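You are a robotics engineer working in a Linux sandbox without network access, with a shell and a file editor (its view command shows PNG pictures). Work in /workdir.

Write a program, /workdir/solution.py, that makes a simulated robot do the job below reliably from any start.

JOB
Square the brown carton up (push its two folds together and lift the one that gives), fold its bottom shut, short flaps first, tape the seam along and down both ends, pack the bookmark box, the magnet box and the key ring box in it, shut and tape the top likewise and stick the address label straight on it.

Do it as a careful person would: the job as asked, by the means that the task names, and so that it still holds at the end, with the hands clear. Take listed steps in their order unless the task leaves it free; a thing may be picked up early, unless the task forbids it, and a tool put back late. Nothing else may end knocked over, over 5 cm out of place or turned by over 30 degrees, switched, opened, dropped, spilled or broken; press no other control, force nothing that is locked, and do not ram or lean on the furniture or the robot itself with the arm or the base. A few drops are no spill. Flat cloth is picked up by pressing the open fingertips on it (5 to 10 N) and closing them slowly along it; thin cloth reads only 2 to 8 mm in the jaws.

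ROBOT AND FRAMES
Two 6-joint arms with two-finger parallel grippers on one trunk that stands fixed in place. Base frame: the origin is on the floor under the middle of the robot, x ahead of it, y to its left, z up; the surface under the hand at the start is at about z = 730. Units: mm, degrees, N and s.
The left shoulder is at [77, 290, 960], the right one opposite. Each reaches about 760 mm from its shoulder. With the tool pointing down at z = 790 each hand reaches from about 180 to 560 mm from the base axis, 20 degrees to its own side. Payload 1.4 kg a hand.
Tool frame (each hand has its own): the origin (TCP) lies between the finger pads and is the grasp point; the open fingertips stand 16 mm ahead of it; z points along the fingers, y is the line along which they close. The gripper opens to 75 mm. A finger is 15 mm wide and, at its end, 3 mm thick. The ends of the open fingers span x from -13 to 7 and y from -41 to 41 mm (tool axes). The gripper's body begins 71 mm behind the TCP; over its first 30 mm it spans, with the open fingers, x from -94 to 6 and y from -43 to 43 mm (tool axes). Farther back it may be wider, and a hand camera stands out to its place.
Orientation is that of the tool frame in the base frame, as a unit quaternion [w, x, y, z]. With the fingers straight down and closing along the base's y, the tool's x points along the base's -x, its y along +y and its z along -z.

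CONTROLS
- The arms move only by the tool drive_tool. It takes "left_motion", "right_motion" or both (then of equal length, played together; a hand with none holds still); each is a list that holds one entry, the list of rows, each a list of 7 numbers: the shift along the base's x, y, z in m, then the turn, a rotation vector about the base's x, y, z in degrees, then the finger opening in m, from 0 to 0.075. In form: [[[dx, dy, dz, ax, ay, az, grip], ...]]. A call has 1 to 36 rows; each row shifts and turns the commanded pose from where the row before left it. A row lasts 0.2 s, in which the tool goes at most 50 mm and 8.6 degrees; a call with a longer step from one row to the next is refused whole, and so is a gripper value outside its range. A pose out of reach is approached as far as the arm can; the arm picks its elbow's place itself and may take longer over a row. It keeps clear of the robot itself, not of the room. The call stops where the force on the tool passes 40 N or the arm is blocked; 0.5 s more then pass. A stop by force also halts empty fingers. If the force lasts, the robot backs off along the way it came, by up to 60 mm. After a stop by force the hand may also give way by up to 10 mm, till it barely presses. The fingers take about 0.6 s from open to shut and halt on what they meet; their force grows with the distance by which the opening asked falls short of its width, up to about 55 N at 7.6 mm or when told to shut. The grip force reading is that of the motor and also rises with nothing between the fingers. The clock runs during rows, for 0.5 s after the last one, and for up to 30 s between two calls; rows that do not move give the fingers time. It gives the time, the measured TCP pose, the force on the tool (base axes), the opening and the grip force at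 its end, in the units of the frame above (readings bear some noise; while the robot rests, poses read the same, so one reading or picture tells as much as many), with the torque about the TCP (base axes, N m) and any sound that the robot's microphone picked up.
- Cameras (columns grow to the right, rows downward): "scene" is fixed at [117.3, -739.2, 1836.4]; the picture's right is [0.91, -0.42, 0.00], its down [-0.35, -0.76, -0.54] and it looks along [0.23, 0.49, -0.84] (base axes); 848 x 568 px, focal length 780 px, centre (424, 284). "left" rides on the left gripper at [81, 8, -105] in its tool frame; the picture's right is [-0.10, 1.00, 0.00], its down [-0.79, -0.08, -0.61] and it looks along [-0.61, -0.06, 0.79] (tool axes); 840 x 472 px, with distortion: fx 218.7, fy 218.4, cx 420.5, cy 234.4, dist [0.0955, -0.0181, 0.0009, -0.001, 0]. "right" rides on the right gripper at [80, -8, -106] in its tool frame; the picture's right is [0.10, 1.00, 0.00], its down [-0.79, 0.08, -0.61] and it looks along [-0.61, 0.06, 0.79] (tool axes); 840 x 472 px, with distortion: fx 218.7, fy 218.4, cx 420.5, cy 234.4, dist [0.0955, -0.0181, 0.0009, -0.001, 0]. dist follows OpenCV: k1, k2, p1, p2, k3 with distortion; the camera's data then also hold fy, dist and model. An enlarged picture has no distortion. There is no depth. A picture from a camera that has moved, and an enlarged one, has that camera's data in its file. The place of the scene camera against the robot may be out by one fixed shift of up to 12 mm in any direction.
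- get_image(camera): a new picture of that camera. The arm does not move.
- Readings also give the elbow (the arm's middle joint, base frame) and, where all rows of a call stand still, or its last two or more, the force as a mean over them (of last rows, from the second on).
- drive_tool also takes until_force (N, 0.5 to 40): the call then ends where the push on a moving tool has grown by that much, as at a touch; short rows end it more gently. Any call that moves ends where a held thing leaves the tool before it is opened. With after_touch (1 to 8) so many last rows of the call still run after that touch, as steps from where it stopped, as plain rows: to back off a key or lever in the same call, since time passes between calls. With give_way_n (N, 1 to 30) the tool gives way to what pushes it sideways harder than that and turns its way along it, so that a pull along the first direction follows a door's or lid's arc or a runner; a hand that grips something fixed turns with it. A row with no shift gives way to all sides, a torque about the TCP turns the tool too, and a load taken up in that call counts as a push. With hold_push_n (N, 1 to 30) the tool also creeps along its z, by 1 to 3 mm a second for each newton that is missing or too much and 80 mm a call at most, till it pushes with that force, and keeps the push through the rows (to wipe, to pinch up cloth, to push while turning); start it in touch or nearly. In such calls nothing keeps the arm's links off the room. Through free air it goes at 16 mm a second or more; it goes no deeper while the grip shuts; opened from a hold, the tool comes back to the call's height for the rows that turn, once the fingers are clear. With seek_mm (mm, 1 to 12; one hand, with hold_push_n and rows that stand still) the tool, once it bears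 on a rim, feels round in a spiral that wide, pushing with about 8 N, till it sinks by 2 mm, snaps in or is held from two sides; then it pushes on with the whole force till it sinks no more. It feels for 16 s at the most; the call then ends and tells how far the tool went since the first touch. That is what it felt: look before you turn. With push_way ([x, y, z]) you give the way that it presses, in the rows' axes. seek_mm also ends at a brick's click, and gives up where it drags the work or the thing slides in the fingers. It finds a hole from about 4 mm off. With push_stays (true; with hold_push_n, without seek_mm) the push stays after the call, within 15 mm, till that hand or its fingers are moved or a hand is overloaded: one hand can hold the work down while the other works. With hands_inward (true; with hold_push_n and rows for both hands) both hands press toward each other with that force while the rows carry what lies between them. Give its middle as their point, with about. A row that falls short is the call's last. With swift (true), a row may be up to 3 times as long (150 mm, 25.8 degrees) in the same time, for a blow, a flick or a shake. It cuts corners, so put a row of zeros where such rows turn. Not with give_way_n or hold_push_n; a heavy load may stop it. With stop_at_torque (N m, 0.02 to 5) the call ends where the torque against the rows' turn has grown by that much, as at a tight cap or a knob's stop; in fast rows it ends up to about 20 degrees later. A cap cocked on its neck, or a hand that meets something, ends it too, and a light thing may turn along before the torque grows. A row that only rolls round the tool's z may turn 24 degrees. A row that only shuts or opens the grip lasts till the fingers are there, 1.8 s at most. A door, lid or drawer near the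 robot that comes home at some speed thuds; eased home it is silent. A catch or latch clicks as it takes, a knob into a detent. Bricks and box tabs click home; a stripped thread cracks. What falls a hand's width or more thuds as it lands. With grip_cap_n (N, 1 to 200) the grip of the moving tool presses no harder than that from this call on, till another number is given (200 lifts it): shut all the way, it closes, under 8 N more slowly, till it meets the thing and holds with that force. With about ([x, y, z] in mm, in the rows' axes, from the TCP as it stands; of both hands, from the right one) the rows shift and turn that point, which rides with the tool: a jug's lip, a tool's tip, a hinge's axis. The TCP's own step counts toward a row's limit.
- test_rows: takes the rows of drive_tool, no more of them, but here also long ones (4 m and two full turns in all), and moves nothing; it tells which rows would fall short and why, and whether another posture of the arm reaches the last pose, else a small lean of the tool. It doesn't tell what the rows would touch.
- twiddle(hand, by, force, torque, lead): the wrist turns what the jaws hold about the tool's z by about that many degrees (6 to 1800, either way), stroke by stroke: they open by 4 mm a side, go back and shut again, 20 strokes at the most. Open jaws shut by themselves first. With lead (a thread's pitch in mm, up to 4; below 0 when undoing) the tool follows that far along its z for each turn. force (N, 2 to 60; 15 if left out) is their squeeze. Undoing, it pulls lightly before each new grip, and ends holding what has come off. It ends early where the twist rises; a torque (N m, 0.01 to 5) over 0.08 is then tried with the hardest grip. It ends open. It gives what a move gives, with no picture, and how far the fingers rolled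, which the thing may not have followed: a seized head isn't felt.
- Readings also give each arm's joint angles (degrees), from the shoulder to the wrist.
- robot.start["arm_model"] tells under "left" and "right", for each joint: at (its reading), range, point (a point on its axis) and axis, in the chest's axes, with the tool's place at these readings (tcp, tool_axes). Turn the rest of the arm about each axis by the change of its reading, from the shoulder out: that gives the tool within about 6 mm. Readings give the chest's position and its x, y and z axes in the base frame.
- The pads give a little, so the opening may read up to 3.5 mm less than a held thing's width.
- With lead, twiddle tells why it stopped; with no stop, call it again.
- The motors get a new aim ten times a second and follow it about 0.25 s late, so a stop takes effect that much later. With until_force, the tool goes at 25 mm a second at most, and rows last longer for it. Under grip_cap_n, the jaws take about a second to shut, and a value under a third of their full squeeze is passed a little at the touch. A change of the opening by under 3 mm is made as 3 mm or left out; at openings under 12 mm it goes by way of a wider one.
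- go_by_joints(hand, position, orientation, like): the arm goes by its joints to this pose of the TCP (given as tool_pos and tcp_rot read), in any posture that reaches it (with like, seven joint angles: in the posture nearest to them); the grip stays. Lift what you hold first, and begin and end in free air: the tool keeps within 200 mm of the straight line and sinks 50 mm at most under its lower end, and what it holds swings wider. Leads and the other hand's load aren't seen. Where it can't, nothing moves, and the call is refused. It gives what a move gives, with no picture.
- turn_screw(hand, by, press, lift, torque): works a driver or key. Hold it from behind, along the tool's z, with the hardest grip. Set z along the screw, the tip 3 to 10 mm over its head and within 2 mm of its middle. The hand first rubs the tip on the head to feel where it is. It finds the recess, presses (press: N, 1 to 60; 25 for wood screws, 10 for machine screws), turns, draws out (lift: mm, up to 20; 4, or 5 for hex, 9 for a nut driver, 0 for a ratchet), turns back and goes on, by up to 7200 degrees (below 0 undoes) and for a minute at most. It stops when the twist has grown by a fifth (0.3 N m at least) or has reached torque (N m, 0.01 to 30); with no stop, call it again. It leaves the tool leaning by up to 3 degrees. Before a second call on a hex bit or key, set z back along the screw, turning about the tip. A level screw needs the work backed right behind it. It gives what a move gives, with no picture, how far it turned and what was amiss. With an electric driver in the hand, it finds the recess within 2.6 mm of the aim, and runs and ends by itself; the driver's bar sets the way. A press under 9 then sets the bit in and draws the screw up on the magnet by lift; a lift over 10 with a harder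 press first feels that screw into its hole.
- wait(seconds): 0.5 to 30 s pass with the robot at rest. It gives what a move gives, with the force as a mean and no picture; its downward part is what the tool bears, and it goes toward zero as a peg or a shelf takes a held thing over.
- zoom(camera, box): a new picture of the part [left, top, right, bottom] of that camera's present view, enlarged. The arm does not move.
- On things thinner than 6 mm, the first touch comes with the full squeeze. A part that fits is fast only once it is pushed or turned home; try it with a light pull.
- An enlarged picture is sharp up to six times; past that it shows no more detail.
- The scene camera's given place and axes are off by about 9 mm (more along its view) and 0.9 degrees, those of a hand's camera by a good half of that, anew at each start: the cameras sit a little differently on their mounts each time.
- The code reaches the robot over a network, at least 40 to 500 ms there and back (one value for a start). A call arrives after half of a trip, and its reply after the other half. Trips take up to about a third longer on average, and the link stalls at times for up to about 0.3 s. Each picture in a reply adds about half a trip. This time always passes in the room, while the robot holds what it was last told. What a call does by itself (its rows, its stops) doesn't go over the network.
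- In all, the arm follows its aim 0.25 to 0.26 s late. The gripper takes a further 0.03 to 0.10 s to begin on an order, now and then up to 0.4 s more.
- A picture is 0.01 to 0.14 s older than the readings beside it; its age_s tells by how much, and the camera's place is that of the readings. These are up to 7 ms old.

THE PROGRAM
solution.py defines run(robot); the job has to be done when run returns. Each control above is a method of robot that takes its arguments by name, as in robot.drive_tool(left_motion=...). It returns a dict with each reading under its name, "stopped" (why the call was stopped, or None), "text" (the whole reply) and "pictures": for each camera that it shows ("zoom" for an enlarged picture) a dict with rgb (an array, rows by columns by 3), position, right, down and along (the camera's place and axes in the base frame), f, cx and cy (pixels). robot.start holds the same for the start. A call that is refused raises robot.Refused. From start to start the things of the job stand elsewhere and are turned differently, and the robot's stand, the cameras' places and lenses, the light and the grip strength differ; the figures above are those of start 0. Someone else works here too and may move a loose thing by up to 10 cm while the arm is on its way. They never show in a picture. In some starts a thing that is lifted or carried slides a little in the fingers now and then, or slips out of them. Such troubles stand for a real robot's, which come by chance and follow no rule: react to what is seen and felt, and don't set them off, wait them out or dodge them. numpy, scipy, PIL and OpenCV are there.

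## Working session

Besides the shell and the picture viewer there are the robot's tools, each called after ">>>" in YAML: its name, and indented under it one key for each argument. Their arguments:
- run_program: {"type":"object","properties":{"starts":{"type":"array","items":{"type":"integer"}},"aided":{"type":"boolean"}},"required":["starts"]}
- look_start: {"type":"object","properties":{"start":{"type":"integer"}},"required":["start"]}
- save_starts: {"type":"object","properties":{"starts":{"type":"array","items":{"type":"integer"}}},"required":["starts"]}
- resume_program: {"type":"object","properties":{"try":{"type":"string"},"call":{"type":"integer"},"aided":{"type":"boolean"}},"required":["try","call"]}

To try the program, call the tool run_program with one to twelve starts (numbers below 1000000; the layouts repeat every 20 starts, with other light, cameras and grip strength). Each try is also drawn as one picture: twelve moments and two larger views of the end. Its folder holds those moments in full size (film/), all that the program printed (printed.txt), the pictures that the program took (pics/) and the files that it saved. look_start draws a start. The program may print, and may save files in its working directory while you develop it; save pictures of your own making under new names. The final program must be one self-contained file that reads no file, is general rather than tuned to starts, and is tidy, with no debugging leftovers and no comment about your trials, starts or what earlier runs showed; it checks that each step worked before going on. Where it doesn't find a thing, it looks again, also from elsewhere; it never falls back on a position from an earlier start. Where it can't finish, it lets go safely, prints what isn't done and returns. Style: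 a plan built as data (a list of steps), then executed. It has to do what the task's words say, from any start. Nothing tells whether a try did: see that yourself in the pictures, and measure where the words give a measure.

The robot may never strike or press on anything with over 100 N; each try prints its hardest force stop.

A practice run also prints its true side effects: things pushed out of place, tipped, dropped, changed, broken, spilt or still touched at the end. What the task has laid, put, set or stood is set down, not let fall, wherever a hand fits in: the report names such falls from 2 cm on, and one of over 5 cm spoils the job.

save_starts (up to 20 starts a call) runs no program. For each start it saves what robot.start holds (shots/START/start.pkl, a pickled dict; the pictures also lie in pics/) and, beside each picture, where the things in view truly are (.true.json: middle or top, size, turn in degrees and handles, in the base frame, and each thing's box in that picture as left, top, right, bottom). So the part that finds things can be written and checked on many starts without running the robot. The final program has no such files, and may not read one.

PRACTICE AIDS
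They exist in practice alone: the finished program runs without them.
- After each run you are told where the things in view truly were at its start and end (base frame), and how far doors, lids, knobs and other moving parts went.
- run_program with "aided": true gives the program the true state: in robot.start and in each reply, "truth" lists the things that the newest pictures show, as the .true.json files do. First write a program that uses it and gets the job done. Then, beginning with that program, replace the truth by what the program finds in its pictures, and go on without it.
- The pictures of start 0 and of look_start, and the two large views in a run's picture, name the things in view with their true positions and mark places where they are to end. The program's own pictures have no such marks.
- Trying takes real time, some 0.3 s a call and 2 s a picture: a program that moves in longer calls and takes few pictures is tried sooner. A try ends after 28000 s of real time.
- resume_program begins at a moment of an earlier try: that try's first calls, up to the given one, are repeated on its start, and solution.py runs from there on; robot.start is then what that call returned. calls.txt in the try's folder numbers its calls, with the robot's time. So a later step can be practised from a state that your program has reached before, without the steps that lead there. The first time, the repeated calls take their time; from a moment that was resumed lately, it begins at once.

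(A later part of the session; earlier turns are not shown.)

```bash
cd /workdir/dev && python3 - <<'E'
from ed import sub
sub('g','''def gun_move(job, targets):
    """The first of the targets that the gun can be moved to: the target, and the grasp as it is before and after."""
    gun = job.things[GUN]
    grasps = [(grasp, margin) for grasp in GUN_GRASPS if (margin := gun_ease(job, gun, grasp, 2)) > 2]
''','''def gun_grasps(job, gun, least_lean=0, least=2):
    """The grasps by which the gun can be taken, each with its margin."""
    grasps = ((grasp, gun_ease(job, gun, grasp, least)) for grasp in GUN_GRASPS if abs(grasp.lean) >= least_lean)
    return ((grasp, margin) for grasp, margin in grasps if margin > least)


def gun_move(job, targets):
    """The first of the targets that the gun can be moved to: the target, and the grasp as it is before and after."""
    gun = job.things[GUN]
    grasps = list(gun_grasps(job, gun))
''')
sub('g','''if target.face_up == gun.face_up or abs(grasp.lean) > 45)''','''if target.face_up == gun.face_up or abs(grasp.lean) == FLAT_LEAN)''')
sub('g','''GUN_GRASPS = [GunGrasp(*values, lean) for lean in (0, 22, -22, 68, -68)''','''FLAT_LEAN = 68  # reaches farthest, and lets the gun be turned over
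GUN_GRASPS = [GunGrasp(*values, lean) for lean in (0, 22, -22, FLAT_LEAN, -FLAT_LEAN)''')
s=open('/workdir/fin/g_clear.py').read()
i=s.index('def ready_gun'); j=s.index('def return_gun')
s=s[:i]+'''def stopovers(job, ready, visited):
    """Places that bring the gun nearer to lying ready: right side up, or else such that it can be turned over."""
    gun = job.things[GUN]
    for lying, stage, turn in itertools.product((ready, gun), between(gun, ready, 3)[::-1], both_ways(30, 6)):
        place = lying.placed(stage.centre, ready.yaw - turn)
        if (min(displacement(place, earlier) for earlier in visited) > 40 and job.space(place, GUN, overhang=70) > 10
                and (place.face_up or any(gun_grasps(job, place, FLAT_LEAN, 8)))):
            yield place


def ready_gun(job):
    """Lays the gun ready for taping, in as many moves as that takes."""
    job.find(GUN, RIGHT)
    home, visited = job.gun_home or job.things[GUN], []
    spots = itertools.product(range(280, 480, 20), range(-700, -520, 20), (35, 45, 55))
    places = sorted((Gun(vec(x, y, home.centre[2]), rz(yaw)) for x, y, yaw in spots), key=partial(displacement, home))
    while job.gun_home is None or readiness(job, job.things[GUN]) <= 0:
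        visited.append(job.things[GUN])
        if len(visited) > 5:
            raise Trouble("the tape gun does not come to lie ready")
        ready = choose(places, partial(readiness, job), "lay the tape gun ready")
        shift_gun(job, itertools.chain([ready], stopovers(job, ready, visited)))


'''+s[j:]
open('/workdir/fin/g_clear.py','w').write(s)
E
python3 gg.py; cat > inj.py <<'E'

# fault injection: let go of the gun at some call of the first taping
_send = Rig.send; _count = [0]
def _inj(self, tracks, **options):
    stop = _send(self, tracks, **options)
    f = sys._getframe(1); names = []
    while f: names.append(f.f_code.co_name); f = f.f_back
    if 'tape' in names and 'ready_gun' not in names and isinstance(self[RIGHT].cargo, Gun) and RIGHT in tracks and not stop:
        _count[0] += 1
        key = int(abs(sum(self.robot.start['left_contact_force']) * 10 + sum(self.robot.start['pictures']['left']['position']) * 10))
        if _count[0] == INJECT[key % len(INJECT)]:
            log('PRINT INJECT', _count[0], names[:3])
            self.robot.drive_tool(right_motion=[[[0, 0, 0, 0, 0, 0, 0.05]] * 4])
            self.take_reading(self.robot.drive_tool(right_motion=[[[0, 0, 0, 0, 0, 0, 0.0]]]))
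            return 'stopped (injected): the held thing left the tool'
    return stop
Rig.send = _inj
E
echo 'INJECT=[2,2,3,6,12,20,28,36]' > inj_a.py; ./bld stop=9 inj_a.py inj.py; python3 dry3.py 1 3 1 5 2>&1 | tail
```

```text
741 -322 98 1 ['(-66, 26, 0, -68)>[340.0, -620.0],35,True'] 0.8
741 -322 98 0 ['(-88, 14, 0, -68)>[340.0, -620.0],-55,True', '(-66, 14, 0, 0)>[340.0, -620.0],35,True'] 1.3
741 -322 -82 1 ['(-66, -10, 180, 68)>[340.0, -620.0],155,True', '(-66, -10, 180, 0)>[340.0, -620.0],35,True'] 1.2
650 -350 180 1 ['there is no room to move the tape gun'] 0.9
600 -350 150 0 ['(-66, -25, 180, -68)>[340.0, -620.0],155,True', '(-66, -10, 180, 0)>[340.0, -620.0],35,True'] 1.2
500 -400 -120 1 ['(-66, 2, 180, 0)>[340.0, -620.0],35,True'] 0.8
500 -400 20 0 ['(-66, 14, 0, 0)>[340.0, -620.0],-55,False', '(-88, 26, 0, 68)>[340.0, -620.0],35,True'] 1.5
400 -620 35 0 ['(-66, 2, 180, 0)>[340.0, -620.0],65,False', '(-66, -10, 180, 0)>[340.0, -620.0],95,False', '(-66, -10, 180, 0)>[340.0, -620.0],155,False', '(-66, -10, 180, 0)>[340.0, -620.0],-175,False', '(-66, -10, 180, 0)>[340.0, -620.0],-145,False', 'the tape gun does not come to lie ready'] 4.1
300 -400 0 1 ['(-110, -10, 0, 22)>[340.0, -620.0],-55,True', '(-66, 14, 0, 0)>[340.0, -620.0],35,True'] 1.6
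300 -400 90 0 ['(-66, 2, 180, 0)>[340.0, -620.0],65,False', '(-66, -10, 180, 0)>[340.0, -620.0],95,False', '(-66, -10, 180, 0)>[340.0, -620.0],155,False', '(-66, -10, 180, 0)>[340.0, -620.0],-175,False', '(-66, -10, 180, 0)>[340.0, -620.0],-145,False', 'the tape gun does not come to lie ready'] 4.0
550 -500 -60 0 ['(-66, 14, 0, 0)>[340.0, -620.0],-55,False', '(-88, 26, 0, 68)>[340.0, -620.0],35,True'] 1.6
1 ok 78c 14p 13s
5 ok 78c 14p 12s
```

```bash
cd /workdir/dev && python3 - <<'E'
from ed import sub
sub('g','''def gun_grasps(job, gun, least_lean=0, least=2):
    """The grasps by which the gun can be taken, each with its margin."""
    grasps = ((grasp, gun_ease(job, gun, grasp, least)) for grasp in GUN_GRASPS if abs(grasp.lean) >= least_lean)
    return ((grasp, margin) for grasp, margin in grasps if margin > least)


''','')
sub('g','''    grasps = list(gun_grasps(job, gun))
''','''    grasps = [(grasp, gun_ease(job, gun, grasp, 2)) for grasp in GUN_GRASPS]
    grasps = [(grasp, margin) for grasp, margin in grasps if margin > 2]
''')
sub('g','''        place = lying.placed(stage.centre, ready.yaw - turn)
        if (min(displacement(place, earlier) for earlier in visited) > 40 and job.space(place, GUN, overhang=70) > 10
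                and (place.face_up or any(gun_grasps(job, place, FLAT_LEAN, 8)))):
''','''        place = lying.placed(stage.centre, ready.yaw - turn - 90 * (not lying.face_up))
        if min(displacement(place, earlier) for earlier in visited) > 40 and job.space(place, GUN, overhang=70) > 10:
''')
sub('g','or else such that it can be turned over."""','or else pointing along the arm to be turned over."""')
E
python3 gg.py; ./bld stop=9 inj_a.py inj.py
```

```text
741 -322 98 1 ['(-66, 26, 0, -68)>[340.0, -620.0],35,True'] 0.7
741 -322 98 0 ['(-88, 14, 0, -68)>[340.0, -620.0],-55,True', '(-66, 14, 0, 0)>[340.0, -620.0],35,True'] 1.2
741 -322 -82 1 ['(-66, -10, 180, 68)>[340.0, -620.0],155,True', '(-66, -10, 180, 0)>[340.0, -620.0],35,True'] 1.2
650 -350 180 1 ['there is no room to move the tape gun'] 0.9
600 -350 150 0 ['(-66, -25, 180, -68)>[340.0, -620.0],155,True', '(-66, -10, 180, 0)>[340.0, -620.0],35,True'] 1.1
500 -400 -120 1 ['(-66, 2, 180, 0)>[340.0, -620.0],35,True'] 0.8
500 -400 20 0 ['(-66, 14, 0, 0)>[340.0, -620.0],-55,False', '(-88, 26, 0, 68)>[340.0, -620.0],35,True'] 1.4
400 -620 35 0 ['(-66, 14, 0, 0)>[340.0, -620.0],-55,False', '(-88, 26, 0, 68)>[340.0, -620.0],35,True'] 1.6
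300 -400 0 1 ['(-110, -10, 0, 22)>[340.0, -620.0],-55,True', '(-66, 14, 0, 0)>[340.0, -620.0],35,True'] 1.3
300 -400 90 0 ['(-110, 2, 0, 22)>[340.0, -620.0],-55,False', '(-88, 26, 0, 68)>[340.0, -620.0],35,True'] 1.5
550 -500 -60 0 ['(-66, 14, 0, 0)>[340.0, -620.0],-55,False', '(-88, 26, 0, 68)>[340.0, -620.0],35,True'] 1.5
```

>>> run_program:
  starts: [0,1,2,5,7,15,16,17]
  aided: true

```text
start 0: the program ran to its end; ended at 622 s after 334 calls; force stops 0; side effects: none; picture: runs/099_start0/film.png
truly, at the start (base frame, mm): brown carton middle [374.0, -142.0, 732.0], turned -74.0 degrees; bookmark box middle [524.0, 173.0, 742.0], turned 14.0 degrees; brown carton inside top [332.0, -154.0, 813.0], turned -74.0 degrees; magnet box middle [499.0, 50.0, 746.0], turned -18.0 degrees; key ring box middle [341.0, 78.0, 744.0], turned -61.0 degrees; address label middle [680.0, 113.0, 805.0], turned -113.0 degrees; brown carton back wall middle [418.0, -295.0, 741.0], turned to 178.0 degrees (shut 90.0, open 0.0); brown carton back bottom flap middle [330.0, -320.0, 741.0], turned to 0.0 degrees (shut 90.0, open 0.0); brown carton right wall middle [427.0, -324.0, 735.0], turned to 2.0 degrees (shut 90.0, open 0.0); brown carton right bottom flap middle [342.0, -348.0, 735.0], turned to -0.0 degrees (shut 90.0, open 0.0); brown carton front bottom flap middle [287.0, -167.0, 732.0], turned to 0.0 degrees (shut 90.0, open 0.0); brown carton left wall middle [366.0, -113.0, 738.0], turned to 2.0 degrees (shut 90.0, open 0.0); brown carton back top flap middle [506.0, -270.0, 741.0], turned to 0.0 degrees (shut 90.0, open 0.0); brown carton left bottom flap middle [282.0, -136.0, 738.0], turned to 0.0 degrees (shut 90.0, open 0.0);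 brown carton front top flap middle [462.0, -116.0, 732.0], turned to 0.0 degrees (shut 90.0, open 0.0); brown carton left top flap middle [450.0, -89.0, 738.0], turned to 0.0 degrees (shut 90.0, open 0.0)
truly, at the end (base frame, mm): brown carton middle [330.0, -139.0, 861.0], turned -51.0 degrees; bookmark box middle [524.0, 173.0, 742.0], turned 14.0 degrees; brown carton inside top [393.0, -87.0, 906.0], turned -51.0 degrees; magnet box middle [295.0, 258.0, 746.0], turned 0.0 degrees; key ring box middle [412.0, 270.0, 744.0], turned -1.0 degrees; address label middle [680.0, 113.0, 805.0], turned -113.0 degrees; chipboard gift tag middle [170.0, 640.0, 761.0], turned 6.0 degrees; chipboard gift tag middle [340.0, 640.0, 761.0], turned -7.0 degrees; ink pad middle [50.0, 770.0, 768.0], turned 90.0 degrees; brown carton front bottom flap middle [355.0, -119.0, 937.0], turned to 53.0 degrees (shut 90.0, open 0.0)
truly, parts that move: brown carton back wall turns from 90 (shut) to 0 (open) degrees: 178 at the start, 49 to 178 on the way, 92.4 at the end; brown carton back bottom flap turns from 90 (shut) to 0 (open) degrees: 0 at the start, -7.9 to 90.3 on the way, 53.1 at the end; brown carton right wall turns from 90 (shut) to 0 (open) degrees: 2 at the start, 2 to 131 on the way, 87.6 at the end; brown carton right bottom flap turns from 90 (shut) to 0 (open) degrees: -0 at the start, -0 to 137.2 on the way, 88.8 at the end; brown carton front bottom flap turns from 90 (shut) to 0 (open) degrees: 0 at the start, -1.5 to 90.3 on the way, 53 at the end; brown carton left wall turns from 90 (shut) to 0 (open) degrees: 2 at the start, 2 to 131 on the way, 87.6 at the end; brown carton back top flap turns from 90 (shut) to 0 (open) degrees: 0 at the start, -1.2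 to 3.1 on the way, 1.2 at the end; brown carton left bottom flap turns from 90 (shut) to 0 (open) degrees: 0 at the start, 0 to 135 on the way, 88.8 at the end

start 1: the program ran to its end; ended at 1047 s after 540 calls; force stops 0; side effects: none; picture: runs/099_start1/film.png
truly, at the start (base frame, mm): brown carton middle [322.0, -190.0, 732.0], turned -129.0 degrees; bookmark box middle [321.0, 203.0, 742.0], turned 0.0 degrees; brown carton inside top [287.0, -162.0, 813.0], turned -129.0 degrees; magnet box middle [349.0, 119.0, 746.0], turned -173.0 degrees; key ring box middle [222.0, 60.0, 744.0], turned 163.0 degrees; address label middle [515.0, 87.0, 805.0], turned -108.0 degrees; brown carton left wall middle [341.0, -167.0, 738.0], turned to 2.0 degrees (shut 90.0, open 0.0); brown carton left top flap middle [409.0, -221.0, 738.0], turned to 0.0 degrees (shut 90.0, open 0.0); brown carton front top flap middle [393.0, -247.0, 732.0], turned to 0.0 degrees (shut 90.0, open 0.0); brown carton back wall middle [222.0, -315.0, 741.0], turned to 178.0 degrees (shut 90.0, open 0.0); brown carton left bottom flap middle [272.0, -112.0, 738.0], turned to 0.0 degrees (shut 90.0, open 0.0); brown carton front bottom flap middle [251.0, -133.0, 732.0], turned to 0.0 degrees (shut 90.0, open 0.0); brown carton back top flap middle [293.0, -372.0, 741.0], turned to 0.0 degrees (shut 90.0, open 0.0); brown carton right wall middle [203.0, -339.0, 735.0], turned to 2.0 degrees (shut 90.0, open 0.0); brown carton back bottom flap middle [151.0, -258.0, 741.0], turned to 0.0 degrees (shut 90.0, open 0.0); brown carton right top flap middle [271.0, -393.0, 735.0], turned to -0.0 degrees (shut 90.0, open 0.0)
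truly, at the end (base frame, mm): brown carton middle [229.0, -250.0, 861.0], turned -52.0 degrees; brown carton inside top [294.0, -200.0, 906.0], turned -52.0 degrees; address label middle [515.0, 87.0, 805.0], turned -108.0 degrees; brown carton right bottom flap middle [340.0, -257.0, 908.0], turned to 90.0 degrees (shut 90.0, open 0.0); brown carton front bottom flap middle [261.0, -225.0, 912.0], turned to 90.3 degrees (shut 90.0, open 0.0); brown carton right wall middle [364.0, -290.0, 861.0], turned to 87.8 degrees (shut 90.0, open 0.0); teal tape gun middle [379.0, -611.0, 759.0], turned 48.0 degrees; brown carton back bottom flap middle [330.0, -179.0, 912.0], turned to 90.3 degrees (shut 90.0, open 0.0); brown carton front top flap middle [230.0, -249.0, 770.0], turned to 1.3 degrees (shut 90.0, open 0.0); brown carton right top flap middle [364.0, -290.0, 774.0], turned to 0.1 degrees (shut 90.0, open 0.0); brown carton left bottom flap middle [251.0, -146.0, 908.0], turned to 90.0 degrees (shut 90.0, open 0.0); brown carton back wall middle [362.0, -154.0, 861.0], turned to 92.2 degrees (shut 90.0, open 0.0); brown carton left wall middle [227.0, -113.0, 861.0], turned to 87.8 degrees (shut 90.0, open 0.0)
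truly, parts that move: brown carton left wall turns from 90 (shut) to 0 (open) degrees: 2 at the start, 2 to 130.2 on the way, 87.8 at the end; brown carton left top flap turns from 90 (shut) to 0 (open) degrees: 0 at the start, -0.1 to 0 on the way, -0.1 at the end; brown carton front top flap turns from 90 (shut) to 0 (open) degrees: 0 at the start, -1.5 to 3.4 on the way, 1.3 at the end; brown carton back wall turns from 90 (shut) to 0 (open) degrees: 178 at the start, 49.8 to 178 on the way, 92.2 at the end; brown carton left bottom flap turns from 90 (shut) to 0 (open) degrees: 0 at the start, -0.3 to 135.7 on the way, 90 at the end; brown carton front bottom flap turns from 90 (shut) to 0 (open) degrees: 0 at the start, -1.5 to 90.3 on the way, 90.3 at the end; brown carton back top flap turns from 90 (shut) to 0 (open) degrees: 0 at the start, 0 to 3.6 on the way, 0.8 at the end; brown carton right wall turns from 90 (shut) to 0 (open) degrees: 2 at the start, 2 to 130.2 on the way, 87.8 at the end

start 2: the program ran to its end; ended at 618 s after 341 calls; force stops 0; side effects: none; picture: runs/099_start2/film.png
truly, at the start (base frame, mm): brown carton middle [471.0, -127.0, 732.0], turned -101.0 degrees; bookmark box middle [405.0, 201.0, 742.0], turned -27.0 degrees; brown carton inside top [427.0, -119.0, 813.0], turned -101.0 degrees; magnet box middle [498.0, 89.0, 746.0], turned 7.0 degrees; key ring box middle [310.0, 8.0, 744.0], turned -177.0 degrees; address label middle [671.0, 44.0, 805.0], turned -61.0 degrees; chipboard gift tag middle [340.0, 590.0, 761.0], turned -7.0 degrees; kitchen scale tare button middle [365.0, 674.0, 779.0], slid to -0.0 (shut 0.0, open 2.0); chipboard gift tag middle [170.0, 590.0, 761.0],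 turned 6.0 degrees; brown carton front bottom flap middle [381.0, -110.0, 732.0], turned to 0.0 degrees (shut 90.0, open 0.0); brown carton left bottom flap middle [391.0, -81.0, 738.0], turned to 0.0 degrees (shut 90.0, open 0.0); brown carton back bottom flap middle [351.0, -267.0, 741.0], turned to 0.0 degrees (shut 90.0, open 0.0); brown carton left wall middle [476.0, -98.0, 738.0], turned to 2.0 degrees (shut 90.0, open 0.0); brown carton right bottom flap middle [350.0, -298.0, 735.0], turned to -0.0 degrees (shut 90.0, open 0.0); kitchen scale middle [310.0, 760.0, 769.0], turned 0.0 degrees; brown carton back wall middle [441.0, -284.0, 741.0], turned to 178.0 degrees (shut 90.0, open 0.0)
truly, at the end (base frame, mm): brown carton middle [345.0, -141.0, 861.0], turned -52.0 degrees; brown carton inside top [409.0, -90.0, 906.0], turned -52.0 degrees; magnet box middle [566.0, 220.0, 746.0], turned 0.0 degrees; key ring box middle [278.0, 315.0, 774.0], turned -180.0 degrees; address label middle [671.0, 44.0, 805.0], turned -61.0 degrees; chipboard gift tag middle [170.0, 590.0, 761.0], turned 6.0 degrees; chipboard gift tag middle [340.0, 590.0, 761.0], turned -7.0 degrees; kitchen scale tare button middle [365.0, 674.0, 779.0], slid to -0.0 (shut 0.0, open 2.0); kitchen scale middle [310.0, 760.0, 769.0], turned 0.0 degrees; teal tape gun middle [507.0, -393.0, 757.0], turned 127.0 degrees; brown carton front bottom flap middle [370.0, -120.0, 937.0], turned to 53.0 degrees (shut 90.0, open 0.0)
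truly, parts that move: kitchen scale tare button slides from 0 (shut) to 2 (open) mm: -0 at the start, -0 to -0 on the way, -0 at the end; brown carton front bottom flap turns from 90 (shut) to 0 (open) degrees: 0 at the start, 0 to 90.3 on the way, 53 at the end; brown carton left bottom flap turns from 90 (shut) to 0 (open) degrees: 0 at the start, 0 to 133.9 on the way, 88.4 at the end; brown carton back bottom flap turns from 90 (shut) to 0 (open) degrees: 0 at the start, -7.9 to 90.3 on the way, 53.1 at the end; brown carton left wall turns from 90 (shut) to 0 (open) degrees: 2 at the start, 2 to 131.2 on the way, 88.5 at the end; brown carton right bottom flap turns from 90 (shut) to 0 (open) degrees: -0 at the start, -0.1 to 137.9 on the way, 88.4 at the end; brown carton back wall turns from 90 (shut) to 0 (open) degrees: 178 at the start, 48.8 to 178 on the way, 91.5 at the end; brown carton right wall turns from 90 (shut) to 0 (open) degrees: 2 at the start, 2 to 131.2 on the way, 88.5 at the end

start 5: the program ran to its end; ended at 612 s after 347 calls; force stops 1, the hardest at 40 N; side effects: none; picture: runs/099_start5/film.png
truly, at the start (base frame, mm): brown carton middle [334.0, -268.0, 732.0], turned -97.0 degrees; bookmark box middle [234.0, -16.0, 742.0], turned 101.0 degrees; brown carton inside top [290.0, -263.0, 813.0], turned -97.0 degrees; magnet box middle [324.0, -22.0, 746.0], turned 102.0 degrees; key ring box middle [281.0, 121.0, 744.0], turned 172.0 degrees; address label middle [431.0, 93.0, 805.0], turned -87.0 degrees; brown carton left wall middle [338.0, -239.0, 738.0], turned to 2.0 degrees (shut 90.0, open 0.0); brown carton front bottom flap middle [243.0, -257.0, 732.0], turned to 0.0 degrees (shut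 90.0, open 0.0); brown carton left bottom flap middle [251.0, -227.0, 738.0], turned to 0.0 degrees (shut 90.0, open 0.0); brown carton back wall middle [313.0, -427.0, 741.0], turned to 178.0 degrees (shut 90.0, open 0.0); brown carton left top flap middle [425.0, -250.0, 738.0], turned to 0.0 degrees (shut 90.0, open 0.0); brown carton back bottom flap middle [223.0, -415.0, 741.0], turned to 0.0 degrees (shut 90.0, open 0.0); brown carton front top flap middle [425.0, -280.0, 732.0], turned to 0.0 degrees (shut 90.0, open 0.0); brown carton right wall middle [309.0, -457.0, 735.0], turned to 2.0 degrees (shut 90.0, open 0.0); brown carton back top flap middle [404.0, -439.0, 741.0], turned to 0.0 degrees (shut 90.0, open 0.0); brown carton right bottom flap middle [223.0, -446.0, 735.0], turned to -0.0 degrees (shut 90.0, open 0.0)
truly, at the end (base frame, mm): brown carton middle [324.0, -237.0, 861.0], turned -54.0 degrees; bookmark box middle [271.0, 264.0, 772.0], turned -180.0 degrees; brown carton inside top [390.0, -189.0, 906.0], turned -54.0 degrees; magnet box middle [239.0, 348.0, 776.0], turned -180.0 degrees; key ring box middle [281.0, 121.0, 744.0], turned 172.0 degrees; chipboard gift tag middle [240.0, 540.0, 761.0], turned -7.0 degrees; kitchen scale tare button middle [265.0, 624.0, 779.0], slid to -0.0 (shut 0.0, open 2.0); brown carton front bottom flap middle [350.0, -218.0, 937.0], turned to 53.1 degrees (shut 90.0, open 0.0); kitchen scale middle [210.0, 710.0, 769.0], turned 0.0 degrees; brown carton right bottom flap middle [435.0, -248.0, 909.0], turned to 88.8 degrees (shut 90.0, open 0.0); brown carton right wall middle [458.0, -282.0, 861.0], turned to 87.6 degrees (shut 90.0, open 0.0); brown carton front top flap middle [324.0, -238.0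, 770.0], turned to -0.8 degrees (shut 90.0, open 0.0); ink pad middle [-50.0, 670.0, 768.0], turned 90.0 degrees; brown carton left bottom flap middle [349.0, -135.0, 909.0], turned to 88.8 degrees (shut 90.0, open 0.0); brown carton back bottom flap middle [434.0, -165.0, 937.0], turned to 53.2 degrees (shut 90.0, open 0.0); brown carton right top flap middle [458.0, -281.0, 774.0], turned to 1.3 degrees (shut 90.0, open 0.0)
truly, parts that move: brown carton left wall turns from 90 (shut) to 0 (open) degrees: 2 at the start, 2 to 131.1 on the way, 87.6 at the end; brown carton front bottom flap turns from 90 (shut) to 0 (open) degrees: 0 at the start, -0.2 to 90.3 on the way, 53.1 at the end; brown carton left bottom flap turns from 90 (shut) to 0 (open) degrees: 0 at the start, -0.3 to 132.4 on the way, 88.8 at the end; brown carton back wall turns from 90 (shut) to 0 (open) degrees: 178 at the start, 48.9 to 178 on the way, 92.4 at the end; brown carton left top flap turns from 90 (shut) to 0 (open) degrees: 0 at the start, -0.3 to 0 on the way, -0.3 at the end; brown carton back bottom flap turns from 90 (shut) to 0 (open) degrees: 0 at the start, -8.5 to 90.3 on the way, 53.2 at the end; brown carton front top flap turns from 90 (shut) to 0 (open) degrees: 0 at the start, -1.6 to 2.9 on the way, -0.8 at the end; brown carton right wall turns from 90 (shut) to 0 (open) degrees: 2 at the start, 2 to 131.1 on the way, 87.6 at the end

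start 7: the program ran to its end; ended at 240 s after 117 calls; force stops 0; side effects: none; picture: runs/099_start7/film.png
truly, at the start (base frame, mm): brown carton middle [443.0, -89.0, 732.0], turned -87.0 degrees; bookmark box middle [459.0, 279.0, 742.0], turned 51.0 degrees; brown carton inside top [399.0, -92.0, 813.0], turned -87.0 degrees; magnet box middle [523.0, 127.0, 746.0], turned 24.0 degrees; key ring box middle [373.0, 126.0, 744.0], turned -145.0 degrees; address label middle [695.0, 114.0, 805.0], turned -94.0 degrees; brown carton left bottom flap middle [354.0, -64.0, 738.0], turned to 0.0 degrees (shut 90.0, open 0.0); brown carton front bottom flap middle [352.0, -94.0, 732.0], turned to 0.0 degrees (shut 90.0, open 0.0); brown carton left wall middle [441.0, -59.0, 738.0], turned to 2.0 degrees (shut 90.0, open 0.0); brown carton back bottom flap middle [361.0, -254.0, 741.0], turned to 0.0 degrees (shut 90.0, open 0.0); brown carton right bottom flap middle [367.0, -284.0, 735.0], turned to -0.0 degrees (shut 90.0, open 0.0); brown carton back wall middle [452.0, -249.0, 741.0], turned to 178.0 degrees (shut 90.0, open 0.0); brown carton left top flap middle [529.0, -54.0, 738.0], turned to 0.0 degrees (shut 90.0, open 0.0); brown carton front top flap middle [534.0, -84.0, 732.0], turned to 0.0 degrees (shut 90.0, open 0.0); brown carton right wall middle [454.0, -279.0, 735.0], turned to 2.0 degrees (shut 90.0, open 0.0); chipboard gift tag middle [170.0, 690.0, 761.0], turned 6.0 degrees
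truly, at the end (base frame, mm): bookmark box middle [459.0, 279.0, 742.0], turned 51.0 degrees; brown carton inside top [399.0, -92.0, 813.0], turned -87.0 degrees; magnet box middle [292.0, 307.0, 746.0], turned 0.0 degrees; key ring box middle [594.0, 320.0, 744.0], turned -180.0 degrees; address label middle [695.0, 114.0, 805.0], turned -94.0 degrees; chipboard gift tag middle [170.0, 690.0, 761.0], turned 6.0 degrees; chipboard gift tag middle [340.0, 690.0, 761.0], turned -7.0 degrees; teal tape gun middle [439.0, -498.0, 759.0], turned 3.0 degrees; brown carton right bottom flap middle [367.0, -284.0, 735.0], turned to -0.0 degrees (shut 90.0, open 0.0); brown carton back bottom flap middle [361.0, -254.0, 741.0], turned to 0.0 degrees (shut 90.0, open 0.0)
truly, parts that move: brown carton left bottom flap turns from 90 (shut) to 0 (open) degrees: 0 at the start, 0 to 0 on the way, 0 at the end; brown carton front bottom flap turns from 90 (shut) to 0 (open) degrees: 0 at the start, 0 to 0 on the way, 0 at the end; brown carton left wall turns from 90 (shut) to 0 (open) degrees: 2 at the start, 2 to 2 on the way, 2 at the end; brown carton back bottom flap turns from 90 (shut) to 0 (open) degrees: 0 at the start, 0 to 0 on the way, 0 at the end; brown carton right bottom flap turns from 90 (shut) to 0 (open) degrees: -0 at the start, -0 to -0 on the way, -0 at the end; brown carton back wall turns from 90 (shut) to 0 (open) degrees: 178 at the start, 178 to 178 on the way, 178 at the end; brown carton left top flap turns from 90 (shut) to 0 (open) degrees: 0 at the start, 0 to 0 on the way, 0 at the end; brown carton front top flap turns from 90 (shut) to 0 (open) degrees: 0 at the start, 0 to 0 on the way, 0 at the end

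start 15: the program ran to its end; ended at 651 s after 316 calls; force stops 0; side effects: none; picture: runs/099_start15/film.png
truly, at the start (base frame, mm): brown carton middle [500.0, -220.0, 732.0], turned -90.0 degrees; bookmark box middle [479.0, 127.0, 742.0], turned 170.0 degrees; brown carton inside top [455.0, -220.0, 813.0], turned -90.0 degrees; magnet box middle [533.0, -39.0, 746.0], turned -101.0 degrees; key ring box middle [432.0, 20.0, 744.0], turned 178.0 degrees; address label middle [675.0, 20.0, 805.0], turned -90.0 degrees; chipboard gift tag middle [390.0, 540.0, 761.0], turned -7.0 degrees; kitchen scale tare button middle [415.0, 624.0, 779.0], slid to -0.0 (shut 0.0, open 2.0); chipboard gift tag middle [220.0, 540.0, 761.0], turned 6.0 degrees; kitchen scale middle [360.0, 710.0, 769.0], turned 0.0 degrees; brown carton left bottom flap middle [413.0, -190.0, 738.0], turned to 0.0 degrees (shut 90.0, open 0.0); brown carton front bottom flap middle [409.0, -220.0, 732.0], turned to 0.0 degrees (shut 90.0, open 0.0); brown carton left wall middle [500.0, -190.0, 738.0], turned to 2.0 degrees (shut 90.0, open 0.0); brown carton back bottom flap middle [409.0, -380.0, 741.0], turned to 0.0 degrees (shut 90.0, open 0.0); brown carton right bottom flap middle [413.0, -410.0, 735.0], turned to -0.0 degrees (shut 90.0, open 0.0); brown carton back wall middle [500.0, -380.0, 741.0], turned to 178.0 degrees (shut 90.0, open 0.0)
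truly, at the end (base frame, mm): brown carton middle [360.0, -151.0, 861.0], turned -45.0 degrees; bookmark box middle [479.0, 127.0, 742.0], turned 170.0 degrees; brown carton inside top [418.0, -93.0, 906.0], turned -45.0 degrees; magnet box middle [649.0, 164.0, 746.0], turned -1.0 degrees; key ring box middle [328.0, 156.0, 744.0], turned -90.0 degrees; address label middle [675.0, 20.0, 805.0], turned -90.0 degrees; brown carton front bottom flap middle [383.0, -128.0, 937.0], turned to 53.1 degrees (shut 90.0, open 0.0)
truly, parts that move: kitchen scale tare button slides from 0 (shut) to 2 (open) mm: -0 at the start, -0 to -0 on the way, -0 at the end; brown carton left bottom flap turns from 90 (shut) to 0 (open) degrees: 0 at the start, -0.2 to 135.9 on the way, 88.7 at the end; brown carton front bottom flap turns from 90 (shut) to 0 (open) degrees: 0 at the start, -1.5 to 90.3 on the way, 53.1 at the end; brown carton left wall turns from 90 (shut) to 0 (open) degrees: 2 at the start, 2 to 131.9 on the way, 88.1 at the end; brown carton back bottom flap turns from 90 (shut) to 0 (open) degrees: 0 at the start, -7.8 to 90.3 on the way, 53.1 at the end; brown carton right bottom flap turns from 90 (shut) to 0 (open) degrees: -0 at the start, -0.2 to 138.4 on the way, 88.7 at the end; brown carton back wall turns from 90 (shut) to 0 (open) degrees: 178 at the start, 48.1 to 178 on the way, 91.9 at the end; brown carton right wall turns from 90 (shut) to 0 (open) degrees: 2 at the start, 2 to 131.9 on the way, 88.1 at the end

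start 16: the program ran to its end; ended at 731 s after 391 calls; force stops 0; side effects: none; picture: runs/099_start16/film.png
truly, at the start (base frame, mm): bookmark box middle [480.0, 97.0, 742.0], turned 80.0 degrees; brown carton inside top [337.0, -253.0, 813.0], turned -85.0 degrees; magnet box middle [557.0, -94.0, 746.0], turned -72.0 degrees; key ring box middle [381.0, -82.0, 744.0], turned -164.0 degrees; address label middle [592.0, 67.0, 805.0], turned -69.0 degrees; chipboard gift tag middle [290.0, 540.0, 761.0], turned -7.0 degrees; kitchen scale tare button middle [315.0, 624.0, 779.0], slid to -0.0 (shut 0.0, open 2.0); brown carton left bottom flap middle [292.0, -227.0, 738.0], turned to 0.0 degrees (shut 90.0, open 0.0); brown carton front bottom flap middle [291.0, -258.0, 732.0], turned to 0.0 degrees (shut 90.0, open 0.0); brown carton left wall middle [379.0, -219.0, 738.0], turned to 2.0 degrees (shut 90.0, open 0.0); brown carton back bottom flap middle [306.0, -417.0, 741.0], turned to 0.0 degrees (shut 90.0, open 0.0); brown carton back wall middle [397.0, -408.0, 741.0], turned to 178.0 degrees (shut 90.0, open 0.0); brown carton right bottom flap middle [313.0, -447.0, 735.0], turned to -0.0 degrees (shut 90.0, open 0.0); brown carton left top flap middle [466.0, -211.0, 738.0], turned to 0.0 degrees (shut 90.0, open 0.0); brown carton front top flap middle [473.0, -241.0, 732.0], turned to 0.0 degrees (shut 90.0, open 0.0); brown carton right wall middle [400.0, -439.0, 735.0], turned to 2.0 degrees (shut 90.0, open 0.0)
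truly, at the end (base frame, mm): brown carton middle [451.0, -285.0, 861.0], turned -40.0 degrees; bookmark box middle [275.0, 172.0, 742.0], turned 0.0 degrees; brown carton inside top [503.0, -223.0, 906.0], turned -40.0 degrees; magnet box middle [445.0, 167.0, 746.0], turned 31.0 degrees; key ring box middle [233.0, 266.0, 774.0], turned 0.0 degrees; address label middle [592.0, 67.0, 805.0], turned -69.0 degrees; chipboard gift tag middle [290.0, 540.0, 761.0], turned -7.0 degrees; ink pad middle [0.0, 670.0, 768.0], turned 90.0 degrees; brown carton front bottom flap middle [477.0, -254.0, 912.0], turned to 90.3 degrees (shut 90.0, open 0.0); brown carton left bottom flap middle [450.0, -180.0, 908.0], turned to 90.1 degrees (shut 90.0, open 0.0); brown carton front top flap middle [451.0, -285.0, 770.0], turned to -0.1 degrees (shut 90.0, open 0.0); brown carton left wall middle [420.0, -153.0, 861.0], turned to 87.6 degrees (shut 90.0, open 0.0); brown carton right bottom flap middle [561.0, -269.0, 908.0], turned to 90.1 degrees (shut 90.0, open 0.0)
truly, parts that move: kitchen scale tare button slides from 0 (shut) to 2 (open) mm: -0 at the start, -0 to -0 on the way, -0 at the end; brown carton left bottom flap turns from 90 (shut) to 0 (open) degrees: 0 at the start, -0.2 to 134.1 on the way, 90.1 at the end; brown carton front bottom flap turns from 90 (shut) to 0 (open) degrees: 0 at the start, -0.4 to 90.3 on the way, 90.3 at the end; brown carton left wall turns from 90 (shut) to 0 (open) degrees: 2 at the start, 2 to 130.9 on the way, 87.6 at the end; brown carton back bottom flap turns from 90 (shut) to 0 (open) degrees: 0 at the start, -7.2 to 90.3 on the way, 90.3 at the end; brown carton back wall turns from 90 (shut) to 0 (open) degrees: 178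 at the start, 49.1 to 178 on the way, 92.4 at the end; brown carton right bottom flap turns from 90 (shut) to 0 (open) degrees: -0 at the start, -0.1 to 136.7 on the way, 90.1 at the end; brown carton left top flap turns from 90 (shut) to 0 (open) degrees: 0 at the start, -0.1 to 0 on the way, -0.1 at the end

start 17: the program ran to its end; ended at 829 s after 431 calls; force stops 0; side effects: none; picture: runs/099_start17/film.png
truly, at the start (base frame, mm): brown carton middle [469.0, -199.0, 732.0], turned -77.0 degrees; bookmark box middle [562.0, 94.0, 742.0], turned 78.0 degrees; brown carton inside top [426.0, -209.0, 813.0], turned -77.0 degrees; magnet box middle [446.0, 3.0, 746.0], turned -178.0 degrees; key ring box middle [364.0, 123.0, 744.0], turned 138.0 degrees; address label middle [676.0, 40.0, 805.0], turned -53.0 degrees; brown carton left bottom flap middle [377.0, -190.0, 738.0], turned to 0.0 degrees (shut 90.0, open 0.0); brown carton front bottom flap middle [380.0, -220.0, 732.0], turned to 0.0 degrees (shut 90.0, open 0.0); brown carton back bottom flap middle [416.0, -376.0, 741.0], turned to 0.0 degrees (shut 90.0, open 0.0); brown carton left wall middle [462.0, -170.0, 738.0], turned to 2.0 degrees (shut 90.0, open 0.0); brown carton right bottom flap middle [426.0, -404.0, 735.0], turned to -0.0 degrees (shut 90.0, open 0.0); brown carton back wall middle [505.0, -355.0, 741.0], turned to 178.0 degrees (shut 90.0, open 0.0); brown carton right wall middle [512.0, -385.0, 735.0], turned to 2.0 degrees (shut 90.0, open 0.0); brown carton left top flap middle [548.0, -150.0, 738.0], turned to 0.0 degrees (shut 90.0, open 0.0); brown carton front top flap middle [558.0, -179.0, 732.0], turned to 0.0 degrees (shut 90.0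, open 0.0); brown carton back top flap middle [594.0, -335.0, 741.0], turned to 0.0 degrees (shut 90.0, open 0.0)
truly, at the end (base frame, mm): brown carton middle [372.0, -189.0, 861.0], turned -34.0 degrees; brown carton inside top [418.0, -121.0, 906.0], turned -34.0 degrees; key ring box middle [277.0, 316.0, 774.0], turned -180.0 degrees; address label middle [676.0, 40.0, 805.0], turned -53.0 degrees; brown carton right wall middle [513.0, -186.0, 861.0], turned to 87.7 degrees (shut 90.0, open 0.0); brown carton right bottom flap middle [480.0, -162.0, 908.0], turned to 90.0 degrees (shut 90.0, open 0.0); brown carton right top flap middle [513.0, -186.0, 774.0], turned to 0.1 degrees (shut 90.0, open 0.0); brown carton front bottom flap middle [395.0, -155.0, 912.0], turned to 90.3 degrees (shut 90.0, open 0.0); brown carton back bottom flap middle [446.0, -91.0, 912.0], turned to 90.3 degrees (shut 90.0, open 0.0); brown carton back wall middle [469.0, -57.0, 861.0], turned to 92.3 degrees (shut 90.0, open 0.0); brown carton left bottom flap middle [361.0, -84.0, 908.0], turned to 90.0 degrees (shut 90.0, open 0.0); leaflet middle [804.0, -316.0, 863.0], turned -96.0 degrees; brown carton front top flap middle [372.0, -189.0, 770.0], turned to 0.1 degrees (shut 90.0, open 0.0); brown carton back top flap middle [469.0, -58.0, 770.0], turned to 0.5 degrees (shut 90.0, open 0.0); chipboard gift tag middle [170.0, 590.0, 761.0], turned 6.0 degrees; brown carton left wall middle [328.0, -60.0, 861.0], turned to 87.7 degrees (shut 90.0, open 0.0)
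truly, parts that move: brown carton left bottom flap turns from 90 (shut) to 0 (open) degrees: 0 at the start, 0 to 132.8 on the way, 90 at the end; brown carton front bottom flap turns from 90 (shut) to 0 (open) degrees: 0 at the start, -0.7 to 90.3 on the way, 90.3 at the end; brown carton back bottom flap turns from 90 (shut) to 0 (open) degrees: 0 at the start, -6.7 to 90.3 on the way, 90.3 at the end; brown carton left wall turns from 90 (shut) to 0 (open) degrees: 2 at the start, 2 to 130.9 on the way, 87.7 at the end; brown carton right bottom flap turns from 90 (shut) to 0 (open) degrees: -0 at the start, -0 to 136.9 on the way, 90 at the end; brown carton back wall turns from 90 (shut) to 0 (open) degrees: 178 at the start, 49.1 to 178 on the way, 92.3 at the end; brown carton right wall turns from 90 (shut) to 0 (open) degrees: 2 at the start, 2 to 130.9 on the way, 87.7 at the end; brown carton left top flap turns from 90 (shut) to 0 (open) degrees: 0 at the start, 0 to 0 on the way, 0 at the end
```

```bash
cd /workdir/dev; ./S 099 | cut -c1-200; python3 - <<'E'
import glob,cv2,numpy as np
ims=[]
for d in sorted(glob.glob('/workdir/runs/099_*')):
    im=cv2.resize(cv2.imread(sorted(glob.glob(d+'/film/*.png'))[-1]),(424,284)); cv2.putText(im,d.split('_')[-1],(3,16),0,.6,(255,255,255)); ims.append(im)
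cv2.imwrite('/workdir/w/a.png',np.vstack([np.hstack(ims[i:i+4]) for i in range(0,8,4)]))
E
```

```text
099_start0: last step 8 FAILED cpu 84 rej 24
    Trying to tape the bottom: stopped (injected): the held thing left the tool.
    Trying to tape the bottom: the tape gun can't be found.
    Trying to tape the bottom: the tape gun can't be found.
    Trying to tape the bottom: the tape gun can't be found.
099_start1: last step 8 FAILED cpu 116 rej 4
    Trying to tape the bottom: stopped (injected): the held thing left the tool.
    Trying to tape the bottom: no free way for the right hand.
    Trying to tape the bottom: right hand out of reach, approached as far as the arm can: row 1 (row 1: the arm would meet the robot's body.
    Trying to tape the bottom: right hand out of reach, approached as far as the arm can: row 1 (row 1: the arm would meet the robot's body.
099_start15: last step 8 FAILED cpu 72 rej 7
    Trying to tape the bottom: stopped (injected): the held thing left the tool.
    Trying to tape the bottom: there is no room to move the tape gun.
    Trying to tape the bottom: there is no room to move the tape gun.
    Trying to tape the bottom: there is no room to move the tape gun.
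099_start16: last step 8 FAILED cpu 94 rej 25
    Trying to square the carton up: the carton's folds do not give.
    Trying to tape the bottom: stopped (injected): the held thing left the tool.
    Trying to tape the bottom: the tape gun can't be found.
    Trying to tape the bottom: the tape gun can't be found.
    Trying to tape the bottom: the tape gun can't be found.
099_start17: last step 9 done cpu 74 rej 1
    Trying to tape the bottom: stopped (injected): the held thing left the tool.
099_start2: last step 8 FAILED cpu 87 rej 24
    About to fold the bottom's long flaps: the carton has moved.
    About to fold the bottom's long flaps: the carton has moved.
    Trying to tape the bottom: stopped (injected): the held thing left the tool.
    Trying to tape the bottom: the tape gun can't be found.
    Trying to tape the bottom: the tape gun can't be found.
    Trying to tape the bottom: the tape gun can't be found.
099_start5: last step 8 FAILED cpu 106 rej 29
    Trying to tape the bottom: stopped (injected): the held thing left the tool.
    Trying to tape the bottom: the tape gun can't be found.
    Trying to tape the bottom: the tape gun can't be found.
    Trying to tape the bottom: the tape gun can't be found.
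099_start7: last step 2 FAILED cpu 53 rej 0
    Trying to lay the tape gun ready: there is no room to lay the tape gun ready.
    Trying to lay the tape gun ready: there is no room to lay the tape gun ready.
    Trying to lay the tape gun ready: there is no room to lay the tape gun ready.
    Trying to lay the tape gun ready: there is no room to lay the tape gun ready.
```

View /workdir/w/a.png

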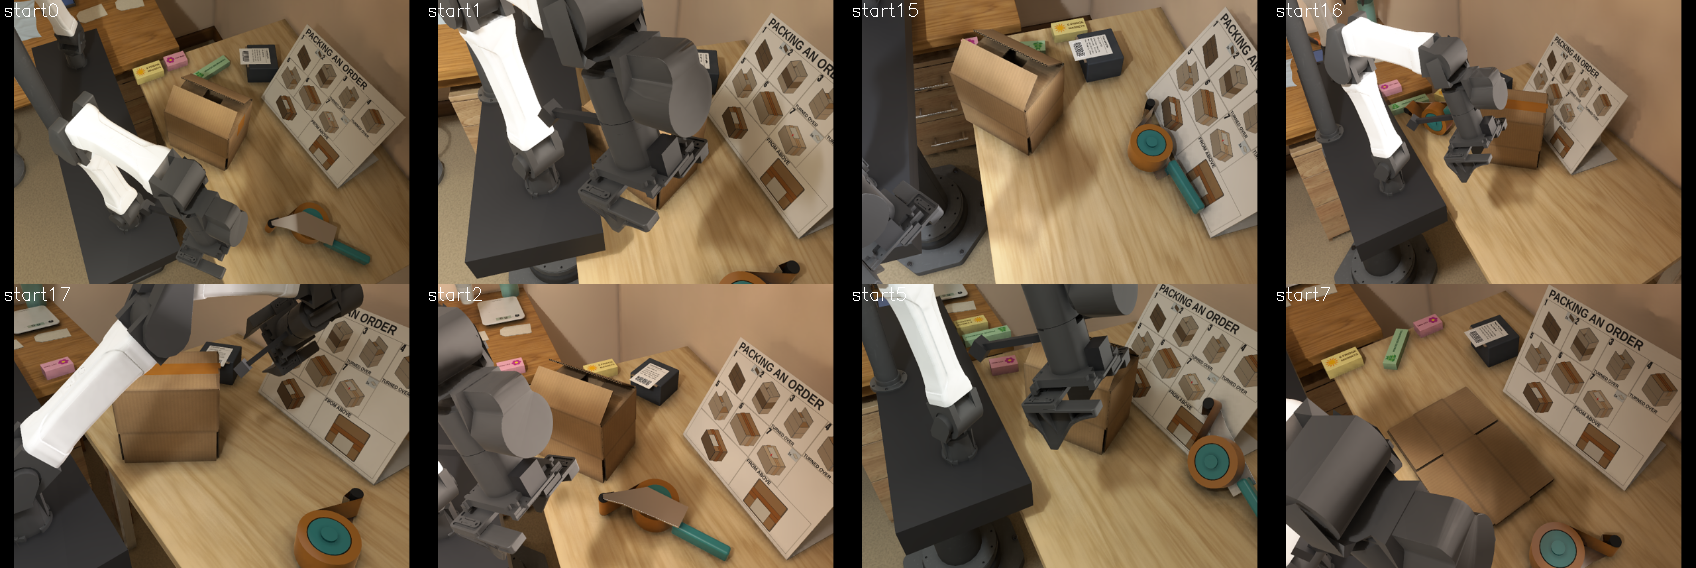

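```bash
cd /workdir/dev && for s in 1 5 15 16 17; do echo "--- $s"; grep -A200 INJECT ../runs/099_start$s/log.txt | grep -v "settle\|/s " | sed 's/:[0-9]*\//\//; s/ w88//' | cut -c1-170 | head -$([ $s = 1 ] && echo 0 || echo 12); done; grep -h INJECT ../runs/099*/log.txt
```

```text
--- 1
--- 5
PRINT Trying to tape the bottom: stopped (injected): the held thing left the tool.
#304 free_hands:3276 
#305 _inj/m R[487,-373,1190] F[-2,1,-1] g25 
#306 _inj/t R[472,-350,966] F[0,0,0] g75 
  see tape p64 m0.16/504 [527,-384,759] y-38 err[6,-8,-330] 4.7 REJECTED
  see tape p64 m0.48/900 [584,-544,759] y85 err[63,-168,-330] 38.0 REJECTED
#308 _inj/t R[519,-317,936] F[-4,0,-1] g75 c[388,-185,861] b:90,90,86,86 t:0,1,-1,1
#309 _inj/t R[520,-318,939] F[-2,1,-1] g75 
  see tape p65 m0.14/765 [537,-350,759] y-32 err[16,26,-330] 11.3 REJECTED
  see tape p65 m0.42/1692 [578,-544,759] y75 err[57,-168,-330] 28.3 REJECTED
#311 _inj/t R[492,-456,914] F[-2,1,0] g75 
  see tape p66 m0.15/1341 [530,-362,759] y-42 err[-50,171,-24] -39.8 REJECTED
--- 15
PRINT Trying to tape the bottom: stopped (injected): the held thing left the tool.
#291 free_hands:3276 
#292 _inj/m R[571,-284,1202] F[-2,2,-1] g25 
#293 _inj/t R[542,-270,974] F[-1,0,0] g75 
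#294 _inj/t R[545,-270,972] F[-2,-1,-2] g75 
  see tape p62 m0.20/900 [612,-282,759] y-15 err[7,-10,-331] 18.7 REJECTED
  see tape p62 m0.76/1080 [754,-344,759] y100 err[149,-72,-331] 44.0 REJECTED
#296 _inj/t R[531,-199,954] F[2,1,1] g75 
  see tape p63 m0.18/1800 [618,-275,759] y-19 err[13,-3,-331] 15.1 REJECTED
  see tape p63 m0.74/2214 [755,-344,759] y100 err[150,-72,-331] 44.2 
#298 _inj/t R[653,-358,946] F[-1,1,-2] g75 
  see tape p64 m0.75/990 [765,-348,759] y100 err[160,-76,-331] 44.0 REJECTED
--- 16
PRINT INJECT 36 ['move', 'roll', 'lay_tape']
#355 _inj/m R[271,82,1058] F[0,-1,-1] g50 c[468,-169,861] b:90,90,90,90 t:0,0,-2,0 >> heard: thud
#356 _inj/m R[272,83,1061] F[0,0,-1] g0 
PRINT Trying to tape the bottom: stopped (injected): the held thing left the tool.
#357 free_hands:3276 
#358 _inj/m R[237,50,1124] F[1,-1,-1] g25 
#359 _inj/t R[246,13,974] F[-1,-1,-1] g75 
#360 _inj/t R[243,12,969] F[-1,-2,-1] g75 
  see tape p70 m0.46/963 [267,46,759] y-29 err[-71,81,-48] 27.8 REJECTED
  see tape p70 m0.52/117 [430,-81,759] y146 err[92,-46,-48] 23.0 REJECTED
#362 _inj/t R[187,76,957] F[1,-2,-1] g75 
  see tape p71 m0.46/1728 [281,45,759] y-33 err[-57,80,-48] 23.6 REJECTED
--- 17
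PRINT INJECT 28 ['move', 'roll', 'lay_tape']
#314 _inj/m R[269,48,1025] F[1,1,-4] g51  >> heard: snap
#315 _inj/m R[270,47,1025] F[-1,2,-4] g22 c[420,-108,861] b:90,90,90,90 t:0,0,-2,1
PRINT Trying to tape the bottom: stopped (injected): the held thing left the tool.
#316 free_hands:3276 
#317 _inj/m L[430,4,993] F[0,0,-1] g25 
#318 _inj/t R[545,-526,1015] F[-1,0,-5] g22 
#319 _inj/t R[436,-633,807] F[0,1,-4] g22 
#320 _inj/m R[438,-631,764] F[0,1,-1] g22 
#321 _inj/m R[437,-631,755] F[-1,2,-1] g22 
#322 _inj/m R[439,-628,756] F[-1,-1,3] g22 
#323 _inj/g R[434,-630,745] F[-2,3,0] g60 
PRINT INJECT 12 ['move', 'climb', 'lay_tape']
PRINT INJECT 28 ['move', 'roll', 'lay_tape']
PRINT INJECT 3 ['move', 'settle', 'tape']
PRINT INJECT 36 ['move', 'roll', 'lay_tape']
PRINT INJECT 28 ['move', 'roll', 'lay_tape']
PRINT INJECT 3 ['move', 'settle', 'tape']
PRINT INJECT 3 ['move', 'settle', 'tape']
```

```bash
cd /workdir/dev && python3 - <<'E'
import sys; sys.path.insert(0,'/workdir/dev')
from off import *
ims=[]
for r in ('099_start0','099_start2','099_start16','099_start5'):
    M=metas(r); n=M[-1]['number']; vs=shots(r,[n-3,n])
    ims+=[v.rgb[:,100:740] for v in vs]
    builtins.print(r,n,vs[-1].truth.get('teal tape gun'))
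save(cv2.resize(tile(ims,4),None,fx=.7,fy=.7))
E
```

```text
099_start0 75 {'name': 'teal tape gun', 'centre': [568.0, -526.0, 757.0], 'size': [307.0, 125.0, 58.0], 'yaw': 131.0, 'tilt': 176, 'foot_top_z': [717.0, 798.0], 'handles': [[616.0, -608.0, 751.0]]}
099_start2 75 {'name': 'teal tape gun', 'centre': [507.0, -393.0, 757.0], 'size': [307.0, 125.0, 58.0], 'yaw': 127.0, 'tilt': 176, 'foot_top_z': [717.0, 798.0], 'handles': [[550.0, -477.0, 751.0]]}
099_start16 81 {'name': 'teal tape gun', 'centre': [338.0, -35.0, 807.0], 'size': [307.0, 125.0, 58.0], 'yaw': 123.0, 'tilt': 90, 'foot_top_z': [684.0, 930.0], 'handles': [[380.0, -99.0, 863.0]]}
099_start5 75 {'name': 'teal tape gun', 'centre': [580.0, -533.0, 783.0], 'size': [307.0, 125.0, 58.0], 'yaw': 88.0, 'tilt': 57, 'foot_top_z': [670.0, 896.0], 'handles': [[587.0, -627.0, 767.0]]}
```

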